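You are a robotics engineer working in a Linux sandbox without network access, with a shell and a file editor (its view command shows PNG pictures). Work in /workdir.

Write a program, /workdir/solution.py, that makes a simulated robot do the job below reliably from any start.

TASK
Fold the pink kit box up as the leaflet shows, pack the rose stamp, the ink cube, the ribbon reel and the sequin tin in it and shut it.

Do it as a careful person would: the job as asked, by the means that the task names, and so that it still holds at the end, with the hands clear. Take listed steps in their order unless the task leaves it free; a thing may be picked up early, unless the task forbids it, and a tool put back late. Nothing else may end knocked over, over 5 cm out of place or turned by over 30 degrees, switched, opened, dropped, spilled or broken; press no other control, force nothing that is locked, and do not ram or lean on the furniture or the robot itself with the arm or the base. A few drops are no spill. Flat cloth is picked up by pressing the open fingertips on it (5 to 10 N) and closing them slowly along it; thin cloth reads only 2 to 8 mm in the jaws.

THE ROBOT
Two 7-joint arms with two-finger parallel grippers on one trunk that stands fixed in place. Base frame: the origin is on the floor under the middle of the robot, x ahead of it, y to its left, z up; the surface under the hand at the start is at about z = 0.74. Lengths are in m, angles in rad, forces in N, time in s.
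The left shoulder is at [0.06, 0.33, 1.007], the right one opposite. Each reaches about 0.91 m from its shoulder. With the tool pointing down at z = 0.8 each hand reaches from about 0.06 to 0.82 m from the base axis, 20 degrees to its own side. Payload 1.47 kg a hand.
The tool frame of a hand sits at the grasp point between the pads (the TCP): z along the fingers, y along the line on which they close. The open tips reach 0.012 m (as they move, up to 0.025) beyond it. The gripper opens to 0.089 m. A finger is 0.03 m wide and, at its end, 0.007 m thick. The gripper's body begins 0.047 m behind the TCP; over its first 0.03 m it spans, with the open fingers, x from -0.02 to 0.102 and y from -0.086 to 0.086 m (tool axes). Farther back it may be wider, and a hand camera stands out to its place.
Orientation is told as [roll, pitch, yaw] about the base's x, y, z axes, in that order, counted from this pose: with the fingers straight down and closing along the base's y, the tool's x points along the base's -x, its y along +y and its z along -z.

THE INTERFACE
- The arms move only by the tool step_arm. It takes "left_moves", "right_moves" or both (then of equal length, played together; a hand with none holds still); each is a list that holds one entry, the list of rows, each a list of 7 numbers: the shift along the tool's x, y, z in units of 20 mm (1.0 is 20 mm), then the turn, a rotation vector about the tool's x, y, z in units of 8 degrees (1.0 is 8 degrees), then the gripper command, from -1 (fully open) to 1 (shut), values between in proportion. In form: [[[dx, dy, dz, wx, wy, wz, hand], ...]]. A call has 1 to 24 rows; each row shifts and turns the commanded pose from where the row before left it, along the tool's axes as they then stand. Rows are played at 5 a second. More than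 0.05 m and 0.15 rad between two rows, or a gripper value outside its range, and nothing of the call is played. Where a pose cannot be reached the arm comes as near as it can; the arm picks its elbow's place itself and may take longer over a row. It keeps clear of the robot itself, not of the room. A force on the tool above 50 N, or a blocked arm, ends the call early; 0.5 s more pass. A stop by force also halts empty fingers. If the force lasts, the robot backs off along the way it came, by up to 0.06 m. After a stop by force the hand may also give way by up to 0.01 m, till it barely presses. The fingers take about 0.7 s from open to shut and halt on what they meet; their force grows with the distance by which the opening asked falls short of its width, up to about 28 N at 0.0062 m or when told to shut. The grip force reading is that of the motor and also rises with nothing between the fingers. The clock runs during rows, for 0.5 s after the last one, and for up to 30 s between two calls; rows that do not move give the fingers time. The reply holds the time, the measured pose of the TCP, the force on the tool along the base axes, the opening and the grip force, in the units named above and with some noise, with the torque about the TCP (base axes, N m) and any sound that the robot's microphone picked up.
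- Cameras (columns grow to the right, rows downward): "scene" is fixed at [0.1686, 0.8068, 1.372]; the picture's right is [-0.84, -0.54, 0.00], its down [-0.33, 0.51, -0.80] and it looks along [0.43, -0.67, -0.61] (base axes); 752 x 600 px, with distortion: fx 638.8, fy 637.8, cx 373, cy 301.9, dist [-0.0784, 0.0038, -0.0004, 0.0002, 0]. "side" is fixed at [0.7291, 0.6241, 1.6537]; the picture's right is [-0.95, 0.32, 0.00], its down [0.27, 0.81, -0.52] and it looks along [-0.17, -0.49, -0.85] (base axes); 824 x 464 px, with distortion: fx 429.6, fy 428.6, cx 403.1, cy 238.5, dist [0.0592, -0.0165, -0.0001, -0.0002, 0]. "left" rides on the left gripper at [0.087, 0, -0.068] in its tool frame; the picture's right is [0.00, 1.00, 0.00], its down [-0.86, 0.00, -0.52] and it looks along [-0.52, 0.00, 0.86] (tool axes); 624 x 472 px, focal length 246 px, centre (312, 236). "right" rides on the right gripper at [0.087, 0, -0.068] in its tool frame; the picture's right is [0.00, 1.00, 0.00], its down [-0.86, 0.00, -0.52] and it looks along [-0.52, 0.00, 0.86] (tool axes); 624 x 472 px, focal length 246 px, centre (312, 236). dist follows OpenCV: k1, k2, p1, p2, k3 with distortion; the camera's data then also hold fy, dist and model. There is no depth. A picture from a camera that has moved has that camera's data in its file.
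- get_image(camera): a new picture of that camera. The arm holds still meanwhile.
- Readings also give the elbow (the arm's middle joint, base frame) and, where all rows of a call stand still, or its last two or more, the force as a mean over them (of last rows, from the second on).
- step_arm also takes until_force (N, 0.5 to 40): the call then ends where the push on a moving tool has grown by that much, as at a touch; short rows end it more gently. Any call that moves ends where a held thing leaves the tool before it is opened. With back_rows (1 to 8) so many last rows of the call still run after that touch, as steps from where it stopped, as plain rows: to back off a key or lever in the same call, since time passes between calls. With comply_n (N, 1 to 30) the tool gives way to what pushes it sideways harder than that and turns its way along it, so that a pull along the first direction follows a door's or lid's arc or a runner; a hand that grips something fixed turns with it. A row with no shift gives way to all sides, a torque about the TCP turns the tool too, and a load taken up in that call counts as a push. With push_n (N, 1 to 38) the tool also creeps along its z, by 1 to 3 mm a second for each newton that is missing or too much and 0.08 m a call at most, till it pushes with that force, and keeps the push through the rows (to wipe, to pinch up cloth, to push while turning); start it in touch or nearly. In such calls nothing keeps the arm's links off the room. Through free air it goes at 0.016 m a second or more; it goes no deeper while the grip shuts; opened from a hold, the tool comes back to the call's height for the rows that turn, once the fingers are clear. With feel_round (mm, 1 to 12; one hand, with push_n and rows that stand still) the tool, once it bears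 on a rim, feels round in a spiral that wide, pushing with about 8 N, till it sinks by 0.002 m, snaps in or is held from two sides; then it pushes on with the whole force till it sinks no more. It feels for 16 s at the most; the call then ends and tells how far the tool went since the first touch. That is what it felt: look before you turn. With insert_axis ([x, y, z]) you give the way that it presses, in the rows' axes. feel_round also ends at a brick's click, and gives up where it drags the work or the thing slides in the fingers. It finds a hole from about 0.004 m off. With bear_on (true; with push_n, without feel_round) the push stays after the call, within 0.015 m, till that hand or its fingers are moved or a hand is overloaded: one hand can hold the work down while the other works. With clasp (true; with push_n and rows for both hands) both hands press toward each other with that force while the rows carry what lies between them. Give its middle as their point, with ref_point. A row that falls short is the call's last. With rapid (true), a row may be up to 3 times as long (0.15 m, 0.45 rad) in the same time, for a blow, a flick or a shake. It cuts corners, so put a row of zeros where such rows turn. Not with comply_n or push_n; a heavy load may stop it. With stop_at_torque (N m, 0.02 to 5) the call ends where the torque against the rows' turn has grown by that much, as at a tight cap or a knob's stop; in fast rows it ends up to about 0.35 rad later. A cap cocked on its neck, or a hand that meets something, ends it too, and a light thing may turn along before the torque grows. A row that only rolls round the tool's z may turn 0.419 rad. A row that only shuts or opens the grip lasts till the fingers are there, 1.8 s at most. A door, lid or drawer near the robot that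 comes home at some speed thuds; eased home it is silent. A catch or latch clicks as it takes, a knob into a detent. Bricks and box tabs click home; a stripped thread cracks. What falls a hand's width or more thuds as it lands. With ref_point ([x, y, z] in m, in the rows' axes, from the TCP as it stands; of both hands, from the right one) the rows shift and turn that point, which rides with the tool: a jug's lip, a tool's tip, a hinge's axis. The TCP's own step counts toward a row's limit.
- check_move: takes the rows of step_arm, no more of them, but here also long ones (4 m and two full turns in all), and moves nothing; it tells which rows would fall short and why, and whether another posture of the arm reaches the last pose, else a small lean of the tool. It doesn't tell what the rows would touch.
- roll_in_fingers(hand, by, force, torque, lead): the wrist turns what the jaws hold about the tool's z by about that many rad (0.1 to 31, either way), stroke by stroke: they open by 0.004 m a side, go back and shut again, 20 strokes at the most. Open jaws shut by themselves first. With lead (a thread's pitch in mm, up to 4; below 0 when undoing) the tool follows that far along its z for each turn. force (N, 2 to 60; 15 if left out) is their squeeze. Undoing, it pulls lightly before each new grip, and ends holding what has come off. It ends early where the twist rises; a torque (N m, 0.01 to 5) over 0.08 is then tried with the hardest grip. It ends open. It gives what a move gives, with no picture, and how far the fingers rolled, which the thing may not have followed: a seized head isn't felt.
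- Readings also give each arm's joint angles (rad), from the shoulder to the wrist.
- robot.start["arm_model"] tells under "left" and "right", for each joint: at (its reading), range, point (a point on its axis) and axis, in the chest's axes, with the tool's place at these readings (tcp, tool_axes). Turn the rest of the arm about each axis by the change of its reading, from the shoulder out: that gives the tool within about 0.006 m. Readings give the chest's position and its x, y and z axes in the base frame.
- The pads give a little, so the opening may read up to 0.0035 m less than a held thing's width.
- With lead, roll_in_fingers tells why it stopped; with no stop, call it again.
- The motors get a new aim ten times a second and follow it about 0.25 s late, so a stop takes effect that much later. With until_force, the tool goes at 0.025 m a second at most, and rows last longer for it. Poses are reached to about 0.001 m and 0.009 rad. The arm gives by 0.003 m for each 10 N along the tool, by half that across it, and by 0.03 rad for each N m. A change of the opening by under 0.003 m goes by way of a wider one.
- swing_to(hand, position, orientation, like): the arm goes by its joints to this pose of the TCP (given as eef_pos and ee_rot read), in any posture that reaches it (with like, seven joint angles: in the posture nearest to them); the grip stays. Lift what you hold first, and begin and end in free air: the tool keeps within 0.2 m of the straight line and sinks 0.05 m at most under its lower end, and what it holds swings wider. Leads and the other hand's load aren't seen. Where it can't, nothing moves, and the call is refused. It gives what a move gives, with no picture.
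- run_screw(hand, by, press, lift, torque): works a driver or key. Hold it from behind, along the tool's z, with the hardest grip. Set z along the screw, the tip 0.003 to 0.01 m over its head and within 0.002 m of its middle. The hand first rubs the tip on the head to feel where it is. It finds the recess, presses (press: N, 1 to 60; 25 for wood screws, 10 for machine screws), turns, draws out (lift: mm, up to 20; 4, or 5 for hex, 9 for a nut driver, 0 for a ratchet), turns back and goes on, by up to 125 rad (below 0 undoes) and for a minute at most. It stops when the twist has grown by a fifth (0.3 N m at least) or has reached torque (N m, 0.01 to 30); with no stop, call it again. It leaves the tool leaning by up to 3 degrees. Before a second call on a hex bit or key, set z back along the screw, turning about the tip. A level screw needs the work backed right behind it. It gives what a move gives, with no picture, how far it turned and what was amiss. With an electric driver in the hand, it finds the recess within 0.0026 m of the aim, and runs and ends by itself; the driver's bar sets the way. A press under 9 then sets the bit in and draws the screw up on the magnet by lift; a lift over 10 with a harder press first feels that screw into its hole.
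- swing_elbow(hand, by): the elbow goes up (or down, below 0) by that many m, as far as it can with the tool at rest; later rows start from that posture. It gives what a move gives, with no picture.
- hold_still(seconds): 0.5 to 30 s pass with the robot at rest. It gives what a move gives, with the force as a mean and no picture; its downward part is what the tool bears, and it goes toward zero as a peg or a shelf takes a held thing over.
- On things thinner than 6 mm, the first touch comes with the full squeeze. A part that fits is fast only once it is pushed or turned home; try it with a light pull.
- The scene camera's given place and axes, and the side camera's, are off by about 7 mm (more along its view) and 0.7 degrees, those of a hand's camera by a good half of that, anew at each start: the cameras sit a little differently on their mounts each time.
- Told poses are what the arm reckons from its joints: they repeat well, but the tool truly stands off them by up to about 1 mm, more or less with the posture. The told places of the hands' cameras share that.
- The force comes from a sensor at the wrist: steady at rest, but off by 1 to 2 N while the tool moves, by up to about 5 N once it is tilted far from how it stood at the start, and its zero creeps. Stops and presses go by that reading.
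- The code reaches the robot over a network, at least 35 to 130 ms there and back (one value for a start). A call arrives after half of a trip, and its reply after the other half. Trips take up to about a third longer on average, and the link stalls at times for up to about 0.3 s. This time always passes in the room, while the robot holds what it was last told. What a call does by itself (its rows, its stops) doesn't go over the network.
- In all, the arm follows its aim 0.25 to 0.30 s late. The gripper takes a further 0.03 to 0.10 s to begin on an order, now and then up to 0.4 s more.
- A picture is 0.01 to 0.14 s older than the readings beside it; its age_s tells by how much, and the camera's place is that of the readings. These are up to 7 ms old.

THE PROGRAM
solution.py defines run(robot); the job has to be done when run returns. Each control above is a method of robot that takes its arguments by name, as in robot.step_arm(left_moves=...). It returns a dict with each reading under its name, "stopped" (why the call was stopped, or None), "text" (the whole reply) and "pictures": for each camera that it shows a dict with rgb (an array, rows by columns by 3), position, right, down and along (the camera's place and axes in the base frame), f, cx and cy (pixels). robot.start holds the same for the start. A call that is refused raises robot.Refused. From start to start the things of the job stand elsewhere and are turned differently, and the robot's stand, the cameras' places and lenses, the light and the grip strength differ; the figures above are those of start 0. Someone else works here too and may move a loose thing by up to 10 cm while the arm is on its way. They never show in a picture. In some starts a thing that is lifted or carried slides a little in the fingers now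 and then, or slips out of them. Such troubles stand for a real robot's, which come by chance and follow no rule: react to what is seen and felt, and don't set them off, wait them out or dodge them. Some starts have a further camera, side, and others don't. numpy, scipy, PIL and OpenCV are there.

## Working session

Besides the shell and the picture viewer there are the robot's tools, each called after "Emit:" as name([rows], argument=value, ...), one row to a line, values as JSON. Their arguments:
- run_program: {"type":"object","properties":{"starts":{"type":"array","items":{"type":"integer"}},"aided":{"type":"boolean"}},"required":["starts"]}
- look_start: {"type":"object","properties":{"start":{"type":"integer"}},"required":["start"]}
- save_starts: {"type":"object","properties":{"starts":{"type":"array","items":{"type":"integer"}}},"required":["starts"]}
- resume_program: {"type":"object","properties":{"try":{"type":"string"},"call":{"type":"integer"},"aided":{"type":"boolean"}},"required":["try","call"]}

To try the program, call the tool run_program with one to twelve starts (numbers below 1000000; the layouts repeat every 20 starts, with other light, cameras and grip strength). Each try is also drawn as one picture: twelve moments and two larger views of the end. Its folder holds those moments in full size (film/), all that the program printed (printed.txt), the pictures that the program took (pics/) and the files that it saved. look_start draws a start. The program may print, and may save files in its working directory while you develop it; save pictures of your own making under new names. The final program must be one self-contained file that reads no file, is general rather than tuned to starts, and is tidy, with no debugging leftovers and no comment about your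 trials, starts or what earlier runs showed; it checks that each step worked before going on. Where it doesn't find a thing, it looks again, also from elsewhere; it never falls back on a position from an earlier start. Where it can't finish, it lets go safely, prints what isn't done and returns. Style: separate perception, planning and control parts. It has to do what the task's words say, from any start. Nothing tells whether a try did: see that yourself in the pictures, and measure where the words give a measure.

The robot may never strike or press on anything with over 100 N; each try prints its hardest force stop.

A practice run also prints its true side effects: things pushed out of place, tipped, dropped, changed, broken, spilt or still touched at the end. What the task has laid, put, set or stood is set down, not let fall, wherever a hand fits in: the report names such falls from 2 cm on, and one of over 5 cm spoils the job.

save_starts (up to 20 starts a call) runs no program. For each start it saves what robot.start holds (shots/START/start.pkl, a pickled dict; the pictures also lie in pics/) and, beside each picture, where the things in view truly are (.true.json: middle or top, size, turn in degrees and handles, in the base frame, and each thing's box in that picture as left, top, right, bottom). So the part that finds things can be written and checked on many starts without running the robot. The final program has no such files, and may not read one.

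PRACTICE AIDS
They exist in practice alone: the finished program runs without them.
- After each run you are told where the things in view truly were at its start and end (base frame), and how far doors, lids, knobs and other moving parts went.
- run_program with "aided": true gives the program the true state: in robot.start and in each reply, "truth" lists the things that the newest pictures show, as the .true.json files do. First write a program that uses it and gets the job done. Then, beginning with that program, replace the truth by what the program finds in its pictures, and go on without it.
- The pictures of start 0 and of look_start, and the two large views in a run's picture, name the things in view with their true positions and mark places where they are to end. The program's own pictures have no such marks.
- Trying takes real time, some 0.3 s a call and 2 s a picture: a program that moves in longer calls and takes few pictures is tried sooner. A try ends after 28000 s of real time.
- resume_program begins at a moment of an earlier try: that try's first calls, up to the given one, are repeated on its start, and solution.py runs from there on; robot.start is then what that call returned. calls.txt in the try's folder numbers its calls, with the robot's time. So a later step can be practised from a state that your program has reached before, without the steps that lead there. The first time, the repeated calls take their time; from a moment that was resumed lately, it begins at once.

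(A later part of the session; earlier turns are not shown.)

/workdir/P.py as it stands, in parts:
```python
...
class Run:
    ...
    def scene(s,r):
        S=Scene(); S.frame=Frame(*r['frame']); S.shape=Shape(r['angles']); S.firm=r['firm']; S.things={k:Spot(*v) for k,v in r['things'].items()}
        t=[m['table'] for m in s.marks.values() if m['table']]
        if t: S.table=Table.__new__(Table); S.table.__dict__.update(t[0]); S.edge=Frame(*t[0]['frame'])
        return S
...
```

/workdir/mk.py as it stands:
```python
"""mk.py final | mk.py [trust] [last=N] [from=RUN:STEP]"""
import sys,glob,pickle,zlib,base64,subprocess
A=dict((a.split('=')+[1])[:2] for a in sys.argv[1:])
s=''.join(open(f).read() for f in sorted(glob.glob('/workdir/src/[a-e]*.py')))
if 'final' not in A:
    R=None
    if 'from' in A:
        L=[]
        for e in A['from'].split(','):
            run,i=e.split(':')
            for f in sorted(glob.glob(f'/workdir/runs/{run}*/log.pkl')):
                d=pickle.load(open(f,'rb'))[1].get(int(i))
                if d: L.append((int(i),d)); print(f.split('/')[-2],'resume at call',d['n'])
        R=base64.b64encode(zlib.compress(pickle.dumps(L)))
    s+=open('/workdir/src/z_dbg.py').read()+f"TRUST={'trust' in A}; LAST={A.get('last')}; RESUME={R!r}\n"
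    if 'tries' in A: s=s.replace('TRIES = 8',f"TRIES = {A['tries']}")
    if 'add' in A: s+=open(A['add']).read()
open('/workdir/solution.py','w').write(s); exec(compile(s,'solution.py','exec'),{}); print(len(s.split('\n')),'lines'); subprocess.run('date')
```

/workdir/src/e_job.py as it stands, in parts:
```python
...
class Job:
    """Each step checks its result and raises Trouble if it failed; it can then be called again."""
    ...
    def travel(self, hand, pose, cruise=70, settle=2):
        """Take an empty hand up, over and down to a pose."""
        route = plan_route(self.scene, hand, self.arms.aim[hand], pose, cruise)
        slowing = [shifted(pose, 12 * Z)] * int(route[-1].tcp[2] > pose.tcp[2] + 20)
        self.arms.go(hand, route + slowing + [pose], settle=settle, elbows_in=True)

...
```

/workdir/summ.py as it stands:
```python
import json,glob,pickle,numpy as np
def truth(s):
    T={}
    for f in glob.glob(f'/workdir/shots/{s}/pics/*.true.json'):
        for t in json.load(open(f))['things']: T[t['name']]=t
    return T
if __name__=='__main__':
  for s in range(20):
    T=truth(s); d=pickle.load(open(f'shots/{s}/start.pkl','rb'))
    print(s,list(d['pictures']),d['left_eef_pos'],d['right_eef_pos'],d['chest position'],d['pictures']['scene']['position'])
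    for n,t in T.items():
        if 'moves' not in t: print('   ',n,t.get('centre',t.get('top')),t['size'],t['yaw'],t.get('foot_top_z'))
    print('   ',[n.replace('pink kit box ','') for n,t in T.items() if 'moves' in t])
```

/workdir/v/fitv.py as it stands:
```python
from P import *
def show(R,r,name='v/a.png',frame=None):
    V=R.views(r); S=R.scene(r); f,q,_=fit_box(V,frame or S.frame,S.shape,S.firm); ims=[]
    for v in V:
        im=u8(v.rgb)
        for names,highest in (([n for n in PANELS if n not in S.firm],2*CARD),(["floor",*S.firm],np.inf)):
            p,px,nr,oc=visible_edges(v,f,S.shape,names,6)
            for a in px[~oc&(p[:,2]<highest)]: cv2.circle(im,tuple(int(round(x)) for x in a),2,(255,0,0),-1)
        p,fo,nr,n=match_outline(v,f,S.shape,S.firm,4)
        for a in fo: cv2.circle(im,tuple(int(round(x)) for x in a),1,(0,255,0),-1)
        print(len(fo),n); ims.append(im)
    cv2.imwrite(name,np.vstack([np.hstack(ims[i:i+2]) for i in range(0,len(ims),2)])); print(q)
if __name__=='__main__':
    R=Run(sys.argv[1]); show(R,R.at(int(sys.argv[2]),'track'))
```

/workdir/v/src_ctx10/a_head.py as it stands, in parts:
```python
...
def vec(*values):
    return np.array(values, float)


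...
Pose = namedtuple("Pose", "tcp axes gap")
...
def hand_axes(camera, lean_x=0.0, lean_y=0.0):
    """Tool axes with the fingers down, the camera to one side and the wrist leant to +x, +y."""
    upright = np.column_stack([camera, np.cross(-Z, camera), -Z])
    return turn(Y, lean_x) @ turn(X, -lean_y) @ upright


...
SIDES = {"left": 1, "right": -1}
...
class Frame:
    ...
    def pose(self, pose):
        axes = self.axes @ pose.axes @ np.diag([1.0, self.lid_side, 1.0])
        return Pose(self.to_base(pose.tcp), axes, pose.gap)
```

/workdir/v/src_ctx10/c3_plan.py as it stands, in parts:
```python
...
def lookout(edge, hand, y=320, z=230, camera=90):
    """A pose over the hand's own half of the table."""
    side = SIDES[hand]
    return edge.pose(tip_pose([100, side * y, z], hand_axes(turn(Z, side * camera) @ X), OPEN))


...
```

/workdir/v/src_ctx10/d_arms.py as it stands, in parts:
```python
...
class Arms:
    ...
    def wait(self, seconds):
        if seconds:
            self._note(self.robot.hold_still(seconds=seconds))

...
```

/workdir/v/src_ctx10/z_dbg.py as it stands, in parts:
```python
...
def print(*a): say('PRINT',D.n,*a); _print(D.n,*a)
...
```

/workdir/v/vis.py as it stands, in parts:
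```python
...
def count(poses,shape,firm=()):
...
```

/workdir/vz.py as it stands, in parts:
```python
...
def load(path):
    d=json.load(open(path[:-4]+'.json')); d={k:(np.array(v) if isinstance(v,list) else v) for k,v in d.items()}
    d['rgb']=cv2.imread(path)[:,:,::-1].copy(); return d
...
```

```bash
cd /workdir && cat P.py; ./py v/fitv.py 067_start214 266; sed -n 1,80p runs/067_start214/log.txt | cut -c1-110
```

```text
# dev: load the perception parts
import glob,pickle,json,time,sys
src=''.join(open(f'/workdir/src/{n}').read() for n in sorted(__import__('os').listdir('/workdir/src')) if n[0] in 'abc' or n.startswith(('d_','e_')))
exec(compile(src,'src','exec'))
from vz import load,tile
from summ import truth
np.set_printoptions(precision=2,suppress=True,linewidth=200)
def start_views(s,cams=('left','right')):
    st=pickle.load(open(f'/workdir/shots/{s}/start.pkl','rb'))
    class R: start=st
    A=Arms(R); hands={h:A.pose(h) for h in SIDES}
    return [View(c,st['pictures'][c],white_balance(st['pictures'][c]),np.zeros(6),hands) for c in cams if c in st['pictures']]
def survey_views(run):
    log,z=pickle.load(open(f'/workdir/runs/{run}/views.pkl','rb'))
    gains={}; mounts={}; V=[]
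    for c,p,h in log:
        gains.setdefault(c,white_balance(p)); mounts.setdefault(c,np.zeros(6))
        V.append(View(c,p,gains[c],mounts[c],{k:Pose(*v) for k,v in h.items()}))
    f=search_box(V[:2],Shape({}),z)
    f,q=fit_box(V[2:10],f,Shape({})); f,q=fit_box(V[2:10],f,Shape({}),mounts=[mounts[h] for h in SIDES])
    return V,f,q
def u8(c): return np.ascontiguousarray(np.clip(c,0,255).astype(np.uint8)[:,:,::-1])
class Run:
    def __init__(s,pre):
        s.dir=sorted(glob.glob(f'/workdir/runs/{pre}*'))[0]; s.log,s.marks=pickle.load(open(s.dir+'/log.pkl','rb'))
        calls=[int(l.split()[0]) for l in open(s.dir+'/calls.txt') if 'get_image' in l]
        pics=sorted(glob.glob(s.dir+'/pics/*.png'),key=lambda p:int(p.split('/')[-1].split('_')[0]))
        s.pic=dict(zip(calls[::-1],pics[::-1]))
    def views(s,r): return [View(c,load(s.pic[n]),g,m,{k:Pose(*v) for k,v in h.items()}) for c,n,g,m,h in r['views']]
    def scene(s,r):
        S=Scene(); S.frame=Frame(*r['frame']); S.shape=Shape(r['angles']); S.firm=r['firm']; S.things={k:Spot(*v) for k,v in r['things'].items()}
        t=[m['table'] for m in s.marks.values() if m['table']]
        if t: S.table=Table.__new__(Table); S.table.__dict__.update(t[0]); S.edge=Frame(*t[0]['frame'])
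        return S
    def at(s,n,kind=None,arg=None): return [r for r in s.log if r['n']==n and kind in(None,r['kind']) and (arg is None or r['args'][0]==arg)][0]
28 28
54 75
0.6019417475728155
STEP 0 find the box and the things call 0 t 0
 4 SWING left 96.8,321.9,1302.0 off 0.0,0.0,-0.0
 5 SWING right 96.0,-320.0,1301.9 off 0.3,-0.1,0.1
 42 SWING left 83.0,317.9,1304.1 off -0.1,-0.4,0.3
 43 SWING right 80.8,-311.9,1302.9 off 0.2,0.0,-0.1
FIT 76 574.9,22.4,-20.2 q0.60 err -4.1,-1.6,-0.2 
FIT 79 578.8,24.2,-20.3 q0.89 err -0.2,0.2,-0.3 
SPOT 79 rose stamp 664.0,-242.0 err -2.0,3.0 -3
SPOT 79 ink cube 686.5,432.0 err -0.5,2.0 -0
SPOT 79 ribbon reel 504.5,-288.0 err -0.5,0.0 0
SPOT 79 sequin tin 506.0,467.5 err 2.0,1.5 0
STEP 1 bring the blank to the table's edge call 79 t 84
 80 travel_both/travel r -29.7,-60.2,104.2 g21.8/0 F-0.2,-0.2,0.3 b579,24,-20 
 81 travel_both/travel r -23.2,-91.6,114.9 g67.0/0 F0.1,-0.5,0.3  
 82 SWING right 203.0,-284.0,1264.0 off 0.0,0.4,0.1
 83 travel_both/travel r -14.1,-139.9,129.4 g88.8/0 F-0.2,-0.1,0.4  
 84 travel_both/travel r -7.3,-170.9,139.7 g88.8/0 F-0.2,-0.2,0.1  
 85 travel_both/travel r -1.0,-203.7,149.7 g88.8/0 F0.0,-0.1,0.1  
 86 travel_both/travel r 5.7,-235.2,159.6 g88.8/0 F0.3,-0.1,0.4  
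 87 travel_both/travel r 12.1,-266.9,169.6 g88.8/0 F-0.1,-0.3,0.0  
 88 SWING right 104.1,-313.8,1300.9 off -0.3,-0.1,0.2
 89 travel_both/travel r 12.1,-266.5,169.4 g88.8/0 F0.2,-0.2,0.1  
 90 travel_both/travel r 12.1,-266.6,169.3 g88.8/0 F0.1,-0.3,0.3  
 91 travel_both/travel l -148.0,165.1,169.7 g88.8/0 F-0.2,-0.2,-0.8  
FIT 93 578.8,24.4,-20.3 q0.77 err -0.2,0.4,-0.3 
SPOT 93 rose stamp 661.5,-242.5 err -4.5,2.5 -57
SPOT 93 ink cube no
SPOT 93 ribbon reel 504.0,-287.5 err -1.0,0.5 0
SPOT 93 sequin tin no
 94 travel_both/travel l -179.3,249.3,229.2 g88.8/0 F-0.6,-0.2,-0.7  
 95 travel_both/travel r 12.3,-266.8,169.3 g88.8/0 F-0.2,-0.2,0.3  
 96 travel_both/travel r 27.1,-262.8,158.8 g85.5/0 F-0.0,-0.2,0.3  
 97 SWING right 124.1,-322.1,1297.0 off 0.2,0.1,-0.0
 98 travel_both/travel r 41.5,-258.9,148.0 g82.1/0 F0.0,-0.3,0.3  
 99 SWING right 140.2,-311.0,1293.0 off -0.2,0.4,0.1
 100 travel_both/travel r 56.9,-254.3,136.9 g79.2/0 F-0.3,-0.0,0.1  
 101 travel_both/travel r 72.5,-249.7,125.6 g75.9/0 F-0.0,-0.4,0.4  
 102 travel_both/travel r 87.6,-245.9,114.7 g72.5/0 F-0.0,-0.2,0.4  
 103 travel_both/travel r 102.6,-241.8,103.4 g69.2/0 F-0.5,-0.2,-0.2  
 104 travel_both/travel r 117.5,-237.8,92.9 g66.2/0 F0.1,-0.3,0.4  
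 105 travel_both/travel r 132.8,-233.8,81.8 g66.2/0 F-0.2,-0.2,0.3  
 106 travel_both/travel r 147.7,-229.4,70.6 g66.2/0 F0.0,-0.3,0.1  
 107 travel_both/travel r 163.3,-225.2,60.3 g66.2/0 F-0.2,-0.4,0.3  
 108 travel_both/travel r 170.4,-222.7,53.9 g66.2/0 F0.0,-0.1,0.3  
 109 travel_both/travel r 170.3,-222.7,54.0 g66.2/0 F-0.3,-0.1,0.3  
SPOT 110 rose stamp 663.5,-245.5 err -2.5,-0.5 1
 111 travel_both/travel r 170.9,-223.2,54.0 g66.2/0 F-0.1,-0.5,0.4  
 112 travel_both/travel r 171.0,-222.8,54.1 g66.2/0 F0.2,-0.6,0.3  
 113 travel_both/travel r 172.6,-224.2,54.2 g66.2/0 F0.2,-0.0,0.3  
 114 travel_both/travel r 173.1,-224.6,53.6 g66.2/0 F-0.2,-0.7,0.0  
 115 SWING right 271.1,-277.2,1209.8 off 0.7,-0.2,0.1
 116 travel_both/travel r 172.0,-223.9,54.0 g66.2/0 F-0.2,0.0,0.3  
 117 travel_both/travel r 172.0,-223.8,53.9 g66.2/0 F-0.2,0.2,0.4  
 118 travel_both/travel l -179.3,249.3,229.2 g88.8/0 F-0.1,0.1,-0.8  
SPOT 119 rose stamp 662.0,-243.5 err -4.0,1.5 -3
 120 place_blank/move_thing r 170.2,-222.6,37.0 g66.2/0 F0.3,-0.2,0.6  
 121 place_blank/move_thing r 170.5,-222.3,8.3 g66.2/0 F-0.0,-0.2,0.3  
 122 move_thing/grip r 170.7,-222.3,5.1 g44.0/28 F-0.1,-0.3,0.5  
 123 move_thing/carry r 190.3,-236.2,24.4 g44.0/28 F-0.3,-0.0,-0.1  
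 124 set_down/touch r 190.4,-236.1,16.7 g44.0/27 F-0.2,-0.2,-0.1  
 125 set_down/touch r 190.4,-236.2,5.0 g44.0/28 F0.2,-0.2,0.6  
 126 set_down/grip r 190.4,-236.2,6.2 g52.2/0 F0.0,-0.4,0.3  
 127 move_thing/lift r 190.2,-236.6,84.8 g52.2/0 F-0.4,-0.5,0.2  
SPOT 128 rose stamp 671.5,-261.0 err -4.5,1.0 -2
 129 travel_both/travel r 178.5,-238.0,90.7 g55.1/0 F-0.1,-0.5,0.3  
 130 travel_both/travel r 159.5,-242.4,99.3 g60.3/0 F0.2,-0.2,0.2  
 131 travel_both/travel r 141.1,-245.3,108.0 g65.1/0 F-0.1,-0.3,0.1  
 132 travel_both/travel r 123.2,-247.8,117.7 g70.3/0 F-0.1,-0.4,0.3  
 133 travel_both/travel r 104.5,-251.5,125.4 g75.5/0 F-0.3,-0.3,0.5  
 134 travel_both/travel r 86.1,-255.2,134.2 g81.0/0 F-0.1,-0.3,0.3  
 135 travel_both/travel r 67.7,-257.7,142.6 g85.5/0 F0.1,-0.2,0.3  
 136 travel_both/travel r 49.2,-260.9,152.1 g88.4/0 F-0.3,-0.3,0.1  
 137 travel_both/travel r 30.7,-264.1,160.7 g88.4/0 F-0.2,-0.2,0.1  
 138 travel_both/travel r 18.9,-266.2,166.4 g88.4/0 F-0.3,-0.4,0.3  
 139 travel_both/travel r 12.6,-266.8,169.9 g88.4/0 F-0.1,-0.3,0.5  
 140 SWING right 107.0,-322.0,1301.0 off -0.1,0.0,0.2
 141 travel_both/travel r 11.6,-267.1,170.0 g88.4/0 F-0.1,-0.4,0.3  
 142 travel_both/travel l -147.7,164.5,168.9 g88.8/0 F0.2,0.1,-0.5  
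FIT 144 579.0,24.7,-20.3 q0.67 err -0.0,0.7,-0.3 
FIT 144 637.3,168.6,-23.7 q0.27 err 58.3,144.6,-3.7 
```

View /workdir/v/a.png

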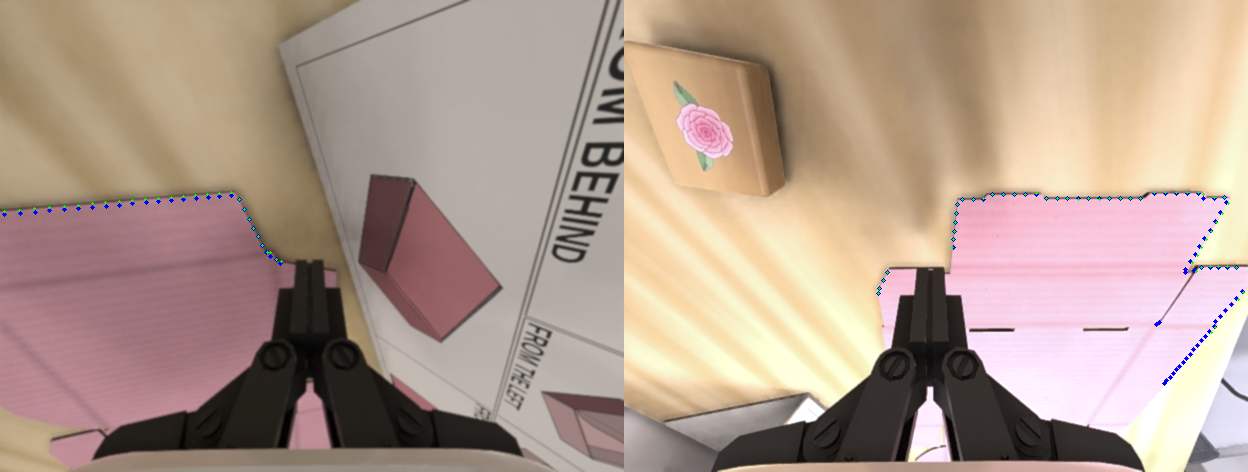

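```bash
cd /workdir && cat > v/seq.py <<'E'
import sys,glob,json,numpy as np
d=glob.glob(f'/workdir/runs/{sys.argv[1]}*')[0]; a,b=map(int,sys.argv[2:4])
L=[l.split() for l in open(d+'/calls.txt')]
pics=sorted(glob.glob(d+'/pics/*.png'),key=lambda p:int(p.split('/')[-1].split('_')[0]))
P=dict(zip([l[0] for l in L if l[3]=='get_image'][::-1],pics[::-1]))
o=[]
for l in L:
    if a<=int(l[0])<=b:
        if l[3]=='get_image':
            j=json.load(open(P[l[0]][:-3]+'json')); o.append(f"\n{l[0]}@{l[1]} {P[l[0]].split('/')[-1]} {np.round(1000*np.array(j['position']))}")
        else: o.append({'step_arm':'.','swing_to':f' S{l[0]} ','hold_still':f' H{l[0]} '}[l[3]])
print(''.join(o))
E
./py v/seq.py 066_start214 620 872; ./py v/elb.py 067_start214; cat v/elb.py; ./py - <<'E'
from P import *
R=Run('067_start214'); print(R.marks[1]['table']['ends'], R.marks[1]['table']['frame'])
E
```

```text
 S620 . S622 ....
627@931.6 680_left.png [ 496.  406. 1050.]
628@931.8 681_right.png [ 497. -406. 1049.].. S631 . S633 .....
639@949.8 692_right.png [ 757. -251.  881.]....
644@956.3 698_right.png [ 716. -189.  881.].....
650@969.4 704_left.png [ 496.  406. 1050.]
651@969.5 705_right.png [617. -34. 856.].....
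657@978.2 711_right.png [616. -39. 914.]........
666@994.1 720_left.png [761. 472. 883.].....
672@1009.3 727_left.png [542.  24. 856.]
673@1009.4 728_right.png [ 495. -407. 1050.].....
679@1018.1 734_left.png [543.  28. 917.]....... S687 . S689 . S691 ..................
710@1063.3 766_left.png [ 422.  276. 1049.]
711@1063.5 767_right.png [ 422. -277. 1050.].........
721@1073.5 777_left.png [ 572.  277. 1049.]
722@1073.6 778_right.png [ 572. -278. 1050.].......
730@1082.8 786_left.png [ 497.  406. 1050.]
731@1083.0 787_right.png [ 497. -407. 1049.]... S735 . S737 . S739 . S741 ..
744@1102.4 800_right.png [ 586. -336.  880.]....
749@1112.8 806_left.png [ 496.  406. 1050.]
750@1112.9 807_right.png [544. -32. 896.].....
756@1122.0 813_right.png [544. -36. 914.]..... S762 . S764 . S766 ..........
777@1151.3 834_left.png [592. 467. 881.].....
783@1166.5 840_left.png [619.  27. 903.]
784@1166.6 841_right.png [ 496. -407. 1050.].....
790@1175.8 848_left.png [620.  26. 915.]...................
810@1200.2 868_left.png [ 495.  407. 1049.]
811@1200.3 869_right.png [559. -23. 950.].... S816 ..........
827@1220.0 885_left.png [578. 355. 950.]
828@1220.1 886_right.png [ 502. -287.  826.]............... H844 ............. H858 
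859@1297.1 918_right.png [ 499. -314.  796.]... S863 . S865 . S867 . S869 ...
067_start214 0:331/-373 1:372/-355
import sys,glob,re,numpy as np
for d in sorted(glob.glob(f'/workdir/runs/{sys.argv[1]}*')):
    steps=[(int(l.split()[1]),int(l.split()[-3])) for l in open(d+'/log.txt') if l.startswith('STEP')]
    o={}
    for l in open(d+'/elbow.txt'):
        w=l.split(); n=int(w[0]); el=[np.array(w[i+1].split(','),float) for i in range(len(w)) if w[i]=='el']
        s=max(i for i,c in steps if c<n); a=o.setdefault(s,[0,0]); a[0]=max(a[0],el[0][1]); a[1]=min(a[1],el[1][1])
    print(d.split('/')[-1],' '.join(f'{s}:{a[0]:.0f}/{a[1]:.0f}' for s,a in o.items()))
{'left': np.float64(756.0), 'right': np.float64(496.0)} (array([397.  ,   0.  , 739.44]), np.float64(-0.0), 1)
```

View /workdir/runs/066_start214/film.png

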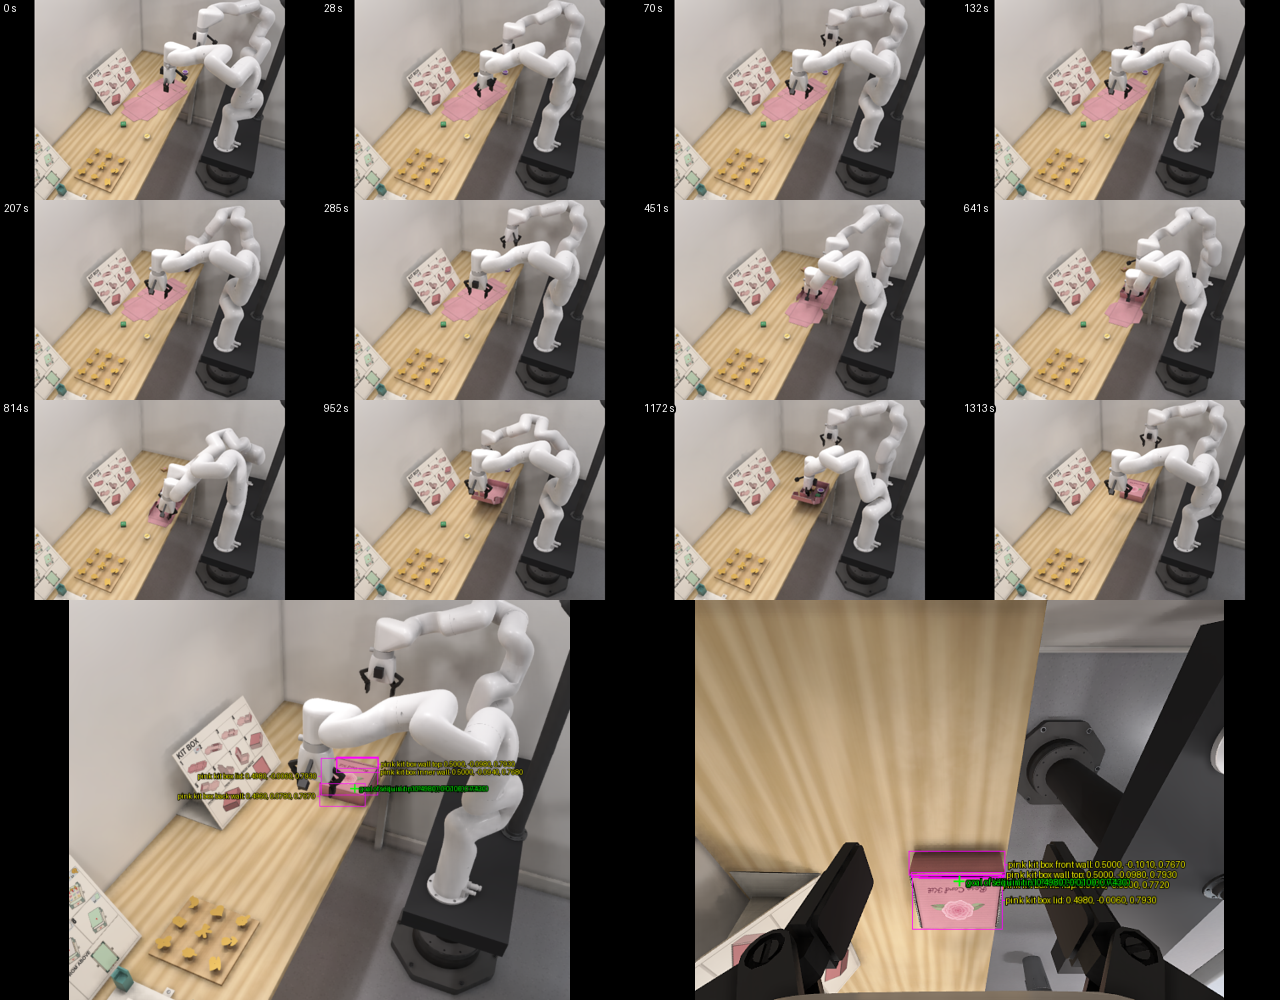

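```bash
cd /workdir && awk '$1>=205 && $1<=240' runs/067_start214/elbow.txt | awk '{print $1,$2,$12,$14,$16,$18}'
```

```text
205 step_arm 497.3,-275.2,951.5 90 89.0,-306.2,1302.0 -0.7,-0.1,0.8,2.2,0.1,1.1,1.6
206 step_arm 496.6,-244.7,931.7 90 97.9,-310.2,1302.2 -0.6,-0.1,0.8,2.2,0.0,1.0,1.7
207 step_arm 497.4,-230.0,921.4 90 106.1,-313.9,1301.2 -0.6,-0.0,0.8,2.2,0.0,1.0,1.8
208 step_arm 497.4,-230.5,921.4 90 105.0,-313.9,1301.0 -0.6,-0.0,0.8,2.2,0.0,1.0,1.8
211 step_arm 497.3,-230.5,921.4 90 105.0,-313.9,1301.0 -0.6,-0.0,0.8,2.2,0.0,1.0,1.8
212 step_arm 497.4,-234.2,914.4 97 107.9,-317.0,1300.0 -0.6,-0.0,0.8,2.2,0.0,0.9,1.6
213 step_arm 498.6,-239.9,903.9 109 113.1,-321.0,1300.0 -0.6,0.0,0.8,2.2,-0.0,0.9,1.5
214 swing_to 498.6,-239.9,904.0 109 113.1,-321.0,1300.0 -0.6,0.0,0.8,2.2,-0.0,0.9,1.5
215 step_arm 498.0,-245.3,892.7 120 116.9,-322.9,1299.0 -0.6,0.0,0.8,2.3,-0.0,0.9,1.3
216 swing_to 498.0,-245.1,892.9 120 116.9,-322.9,1299.0 -0.6,0.0,0.8,2.3,-0.0,0.9,1.3
217 step_arm 500.2,-249.5,886.1 128 123.0,-328.0,1298.0 -0.6,0.0,0.8,2.2,-0.0,0.9,1.1
218 swing_to 499.2,-249.4,885.8 128 121.0,-323.1,1298.2 -0.3,0.0,0.4,2.3,-0.0,0.9,1.1
219 step_arm 500.6,-256.9,871.1 141 129.0,-326.0,1297.0 -0.3,0.1,0.4,2.3,-0.0,0.8,0.9
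220 swing_to 500.7,-256.9,871.5 142 128.0,-320.9,1297.0 0.0,0.1,0.1,2.3,-0.0,0.8,0.8
221 step_arm 500.6,-264.6,856.7 154 135.0,-321.9,1294.8 0.0,0.1,0.1,2.3,-0.0,0.8,0.6
222 swing_to 501.0,-265.1,856.6 154 134.0,-311.1,1295.0 0.5,0.1,-0.3,2.3,0.0,0.8,0.6
223 step_arm 502.2,-272.2,842.2 167 142.0,-309.0,1291.8 0.4,0.1,-0.3,2.3,0.1,0.7,0.3
224 step_arm 502.7,-279.9,827.4 180 151.1,-306.9,1290.0 0.4,0.1,-0.3,2.3,0.1,0.7,0.1
225 step_arm 504.3,-287.8,812.2 180 160.0,-298.9,1286.1 0.5,0.2,-0.4,2.3,0.1,0.6,0.0
226 step_arm 504.1,-287.9,812.1 180 160.0,-298.9,1286.1 0.5,0.2,-0.4,2.3,0.1,0.6,0.0
227 step_arm 504.1,-287.9,812.1 180 160.0,-298.9,1286.1 0.5,0.2,-0.4,2.3,0.1,0.6,0.0
229 step_arm 503.6,-287.9,795.3 180 170.0,-294.1,1281.0 0.5,0.2,-0.4,2.3,0.2,0.6,-0.0
230 step_arm 503.6,-288.0,767.1 180 190.0,-285.7,1271.1 0.5,0.3,-0.3,2.3,0.2,0.5,-0.1
231 step_arm 503.6,-288.0,767.1 180 190.0,-285.7,1271.1 0.5,0.3,-0.3,2.3,0.2,0.5,-0.1
232 step_arm 499.8,-335.9,787.9 180 175.1,-305.0,1280.1 0.4,0.2,-0.4,2.4,0.2,0.6,-0.1
233 step_arm 500.0,-335.8,779.4 180 181.1,-302.0,1278.1 0.4,0.3,-0.4,2.4,0.2,0.6,-0.1
234 step_arm 500.0,-336.0,766.8 180 190.0,-299.9,1273.0 0.4,0.3,-0.4,2.4,0.2,0.5,-0.2
235 step_arm 500.0,-336.0,766.8 180 190.0,-299.9,1273.0 0.4,0.3,-0.4,2.4,0.2,0.5,-0.2
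236 step_arm 499.6,-336.0,845.9 180 136.9,-320.0,1293.9 0.4,0.1,-0.4,2.3,0.1,0.7,-0.0
238 step_arm 499.4,-336.0,845.8 180 136.9,-320.0,1293.9 0.4,0.1,-0.4,2.3,0.1,0.7,-0.0
239 swing_to 499.6,-335.9,846.2 180 137.1,-300.1,1293.0 0.9,0.1,-0.9,2.3,0.2,0.7,-0.1
240 step_arm 499.6,-329.7,850.1 172 134.0,-302.0,1294.1 0.9,0.1,-0.9,2.3,0.1,0.8,0.0
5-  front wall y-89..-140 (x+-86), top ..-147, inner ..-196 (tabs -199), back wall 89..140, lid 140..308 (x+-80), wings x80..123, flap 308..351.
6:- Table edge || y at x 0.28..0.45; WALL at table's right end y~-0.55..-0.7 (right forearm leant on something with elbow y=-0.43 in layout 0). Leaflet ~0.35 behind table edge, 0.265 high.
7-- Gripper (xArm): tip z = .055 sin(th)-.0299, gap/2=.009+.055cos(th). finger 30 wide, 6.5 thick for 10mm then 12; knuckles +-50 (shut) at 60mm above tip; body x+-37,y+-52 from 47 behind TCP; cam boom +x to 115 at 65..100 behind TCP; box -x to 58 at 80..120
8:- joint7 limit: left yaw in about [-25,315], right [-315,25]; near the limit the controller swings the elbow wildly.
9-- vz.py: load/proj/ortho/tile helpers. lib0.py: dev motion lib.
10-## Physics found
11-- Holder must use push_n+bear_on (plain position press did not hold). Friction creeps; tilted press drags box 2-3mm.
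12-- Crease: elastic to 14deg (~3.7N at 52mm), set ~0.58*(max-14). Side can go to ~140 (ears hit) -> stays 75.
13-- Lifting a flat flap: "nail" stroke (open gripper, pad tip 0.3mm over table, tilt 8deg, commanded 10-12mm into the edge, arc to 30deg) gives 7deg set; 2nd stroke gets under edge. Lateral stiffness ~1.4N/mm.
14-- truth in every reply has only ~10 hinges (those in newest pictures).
--
```

```bash
cd /workdir && awk '$1>=678 && $1<=710 {printf "%s%s:%.1f ", substr($4,1,2),$1,$2-p} {p=$2}' runs/066_start214/calls.txt; echo; cat > v/probe1.py <<'E'

def probe(self):
    a=self.arms
    a.aim={h:a.pose(h) for h in SIDES}
    a.wait(0.5)
    self.travel('left',lookout(self.scene.edge,'left'))
    self.travel('right',Pose(vec(499,-336,812),hand_axes(X),72),50)
    print(open('elbow.txt').read().count('\n'))
Job.steps=lambda s:[('',None),('probe',lambda:probe(s))]
E
./py mk.py tries=1 from=067_start214:1 add=v/probe1.py
```

```text
st678:1.5 ge679:0.0 st680:2.1 st681:3.2 st682:2.9 st683:1.8 st684:1.4 st685:2.1 st686:1.8 sw687:1.4 st688:1.6 sw689:2.3 st690:1.6 sw691:1.5 st692:1.6 st693:1.2 st694:1.4 st695:0.8 st696:1.7 st697:1.4 st698:1.2 st699:0.9 st700:1.2 st701:1.2 st702:1.3 st703:1.2 st704:1.0 st705:1.1 st706:1.0 st707:1.2 st708:1.0 st709:1.0 ge710:0.1 
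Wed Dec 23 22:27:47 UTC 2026
067_start214 resume at call 79
1778 lines
```

Emit:
resume_program(try="066_start214", call=678, aided=true)

```text
start 214: the program ran to its end; ended at 1042 s after 14 calls; force stops 0; side effects: none; picture: runs/068_start214/film.png
truly, at the start (base frame, m): pink kit box middle [0.579, 0.024, 0.741], turned -20.0 degrees; rose stamp middle [0.666, -0.245, 0.751], turned 63.0 degrees; pink kit box inside top [0.58, 0.026, 0.743], turned -20.0 degrees; ink cube middle [0.687, 0.43, 0.75], turned -151.0 degrees; ribbon reel middle [0.505, -0.288, 0.75], turned 51.0 degrees; sequin tin middle [0.504, 0.466, 0.751], turned -116.0 degrees; pink kit box left back ear middle [0.516, 0.169, 0.741], turned to 0.0 degrees (shut 90.0, open 0.0); pink kit box left lid wing middle [0.564, 0.272, 0.741], turned to 0.0 degrees (shut 90.0, open 0.0); pink kit box left side middle [0.476, 0.062, 0.741], turned to 0.0 degrees (shut 90.0, open 0.0); pink kit box back wall middle [0.619, 0.132, 0.741], turned to -0.0 degrees (shut 90.0, open 0.0); pink kit box lid middle [0.657, 0.235, 0.741], turned to 0.0 degrees (shut 90.0, open 0.0); pink kit box left front ear middle [0.437, -0.046, 0.741], turned to -0.0 degrees (shut 90.0, open 0.0); pink kit box lid flap middle [0.693, 0.333, 0.741], turned to 0.0 degrees (shut 90.0, open 0.0); pink kit box inner wall middle [0.52, -0.137, 0.741], turned to -0.0 degrees (shut 90.0, open 0.0); pink kit box wall top middle [0.53, -0.111, 0.741], turned to -0.0 degrees (shut 90.0, open 0.0); pink kit box front wall middle [0.54, -0.084, 0.741], turned to -0.0 degrees (shut 90.0, open 0.0)
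truly, at the end (base frame, m): pink kit box middle [0.498, -0.01, 0.741], turned 1.0 degrees; rose stamp middle [0.533, -0.039, 0.754], turned 1.0 degrees; pink kit box inside top [0.498, -0.008, 0.743], turned 1.0 degrees; ink cube middle [0.461, 0.028, 0.753], turned -180.0 degrees; ribbon reel middle [0.502, -0.336, 0.75], turned 50.0 degrees; sequin tin middle [0.504, 0.466, 0.751], turned -116.0 degrees; pink kit box lid flap middle [0.494, 0.259, 0.894], turned to 40.1 degrees (shut 90.0, open 0.0); pink kit box lid middle [0.495, 0.187, 0.823], turned to -0.3 degrees (shut 90.0, open 0.0); pink kit box right lid wing middle [0.574, 0.179, 0.841], turned to 93.9 degrees (shut 90.0, open 0.0); pink kit box left lid wing middle [0.416, 0.176, 0.841], turned to 91.1 degrees (shut 90.0, open 0.0); pink kit box wall top middle [0.499, -0.096, 0.793], turned to 86.1 degrees (shut 90.0, open 0.0); pink kit box front wall middle [0.499, -0.099, 0.767], turned to 89.4 degrees (shut 90.0, open 0.0); pink kit box inner wall middle [0.499, -0.092, 0.768], turned to 93.0 degrees (shut 90.0, open 0.0); pink kit box left front ear middle [0.444, -0.097, 0.768], turned to 89.6 degrees (shut 90.0, open 0.0); pink kit box right front ear middle [0.554, -0.095, 0.768], turned to 89.6 degrees (shut 90.0, open 0.0); pink kit box back wall middle [0.497, 0.099, 0.757], turned to 37.2 degrees (shut 90.0, open 0.0)
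truly, parts that move: pink kit box left back ear turns from 90 (shut) to 0 (open) degrees: 0 at the start, -21.5 to 159.3 on the way, 84.7 at the end; pink kit box left lid wing turns from 90 (shut) to 0 (open) degrees: 0 at the start, 0 to 152.3 on the way, 91.1 at the end; pink kit box left side turns from 90 (shut) to 0 (open) degrees: 0 at the start, 0 to 143.9 on the way, 89 at the end; pink kit box back wall turns from 90 (shut) to 0 (open) degrees: -0 at the start, -0.2 to 37.2 on the way, 37.2 at the end; pink kit box lid turns from 90 (shut) to 0 (open) degrees: 0 at the start, -0.4 to 8.5 on the way, -0.3 at the end; pink kit box left front ear turns from 90 (shut) to 0 (open) degrees: -0 at the start, -21.6 to 158.8 on the way, 89.6 at the end; pink kit box lid flap turns from 90 (shut) to 0 (open) degrees: 0 at the start, 0 to 109.9 on the way, 40.1 at the end; pink kit box inner wall turns from 90 (shut) to 0 (open) degrees: -0 at the start, -0 to 100.7 on the way, 93 at the end
93 14
93 DONE t 1042
```

```bash
cd /workdir && awk '{print $1,$2,$12,$14,$16,$18}' runs/068_start214/elbow.txt; cat runs/068_start214/log.txt | grep -v travel; ./py - <<'E'
from P import *
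R=Run('067_start214'); m=R.marks[1]['models']['right']
for k,v in m.items(): print(k,np.array(v).round(3).tolist())
E
```

```text
80 hold_still 496.1,-319.9,981.5 90 87.1,-215.9,1281.0 -1.4,-0.4,1.2,2.1,0.4,1.2,1.2
81 step_arm 496.1,-319.8,981.5 90 87.1,-215.9,1281.0 -1.4,-0.4,1.2,2.1,0.4,1.2,1.2
82 step_arm 496.1,-319.9,981.5 90 87.1,-215.9,1281.0 -1.4,-0.4,1.2,2.1,0.4,1.2,1.2
83 step_arm 496.1,-319.8,981.5 90 87.1,-215.9,1281.0 -1.4,-0.4,1.2,2.1,0.4,1.2,1.2
84 step_arm 497.0,-325.1,921.1 122 99.0,-263.0,1294.1 -1.4,-0.2,1.3,2.2,0.3,1.0,0.8
85 step_arm 498.0,-330.2,873.2 148 121.1,-371.0,1295.0 -1.4,0.1,1.4,2.3,-0.2,0.8,0.7
86 swing_to 498.4,-330.2,873.0 148 121.0,-344.0,1298.0 -1.1,0.1,1.1,2.3,-0.1,0.8,0.6
87 step_arm 498.0,-332.8,848.9 161 134.0,-368.1,1292.9 -1.1,0.1,1.1,2.3,-0.2,0.8,0.5
88 swing_to 498.6,-332.9,849.5 160 133.7,-341.0,1295.0 -0.5,0.1,0.5,2.3,-0.1,0.7,0.4
89 step_arm 498.5,-334.2,823.1 174 149.9,-350.0,1290.0 -0.5,0.1,0.5,2.3,-0.1,0.7,0.2
90 swing_to 498.7,-334.6,824.8 174 149.0,-330.0,1291.1 0.0,0.1,-0.0,2.3,0.0,0.7,0.1
91 step_arm 498.6,-336.1,811.5 180 157.0,-330.1,1288.1 0.0,0.2,-0.0,2.4,0.0,0.6,-0.0
92 swing_to 499.6,-336.1,812.7 180 157.9,-304.9,1287.0 0.5,0.2,-0.5,2.3,0.1,0.6,-0.1
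93 step_arm 498.3,-335.7,811.5 -180 155.9,-306.1,1288.1 0.5,0.2,-0.5,2.4,0.2,0.6,-0.1
STEP 1 probe call 79 t 0
  [85] the right forearm leant on something, up to 18 N
 86 SWING right 121.0,-344.0,1298.0 off 0.4,0.0,0.2
  [86] the right forearm leant on something, up to 19 N
 88 SWING right 133.7,-341.0,1295.0 off 0.2,-0.3,1.0
 90 SWING right 149.0,-330.0,1291.1 off -0.1,0.3,0.6
 92 SWING right 157.9,-304.9,1287.0 off 0.6,-0.1,0.7
PRINT 93 14
PRINT 93 DONE t 1042
at [0.828, -0.342, -0.191, 2.085, -0.064, 1.395, -2.482]
range [[-3.054, 3.054], [-2.025, 2.059], [-3.054, 3.054], [-0.052, 3.159], [-3.054, 3.054], [-1.658, 3.107], [-3.054, 3.054]]
point [[0.06, -0.33, 0.0], [0.06, -0.33, 0.0], [-0.006, -0.402, 0.276], [0.034, -0.373, 0.293], [0.314, -0.162, 0.309], [0.314, -0.162, 0.309], [0.374, -0.116, 0.212]]
axis [[0.0, 0.0, 1.0], [-0.736, 0.676, 0.0], [-0.227, -0.247, 0.942], [-0.602, 0.796, 0.064], [0.778, 0.602, -0.177], [-0.612, 0.791, 0.0], [-0.002, -0.001, -1.0]]Traceback (most recent call last):
  File "<stdin>", line 3, in <module>
numpy._core._exceptions._UFuncOutputCastingError: Cannot cast ufunc 'multiply' output from dtype('float64') to dtype('bool') with casting rule 'same_kind'
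```

```bash
cd /workdir && cat > v/j3.py <<'E'
import sys,glob,numpy as np
import cv2
rows=[]
for pre in sys.argv[1:]:
  for d in sorted(glob.glob(f'/workdir/runs/{pre}*')):
    L=[l.split() for l in open(d+'/elbow.txt')]
    n=np.array([int(w[0]) for w in L]); q=np.array([w[17].split(',') for w in L],float); el=np.array([w[15].split(',') for w in L],float); sw=np.array([w[1]=='swing_to' for w in L])
    im=np.full((160,1500,3),255,np.uint8); x=((n-n[0])*1480/(n[-1]-n[0])).astype(int)
    for l in open(d+'/log.txt'):
        if l.startswith('STEP'):
            c=int((int(l.split()[-3])-n[0])*1480/(n[-1]-n[0])); cv2.line(im,(c,0),(c,160),(200,200,200)); cv2.putText(im,l.split()[1],(c,155),0,0.35,(0,0,0))
    for y in (40,80,120): cv2.line(im,(0,y),(1500,y),(220,220,220))
    for v,c in ((80-40*q[:,2],(0,0,255)),(80-40*q[:,1],(0,160,0)),(80-0.4*(-el[:,1]-330),(255,0,0))): cv2.polylines(im,[np.c_[x,v].astype(np.int32)],False,c)
    for c in x[sw]: cv2.circle(im,(int(c),20),2,(0,0,0),-1)
    cv2.putText(im,d[-12:],(0,10),0,0.4,(0,0,0)); rows.append(im); im[-1]=0
cv2.imwrite('/workdir/v/a.png',np.vstack(rows))
E
./py v/j3.py 065_start130 065_start111 065_start129 067_start215 067_start217 067_start214 059_start74
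```

```text
(no output)
```

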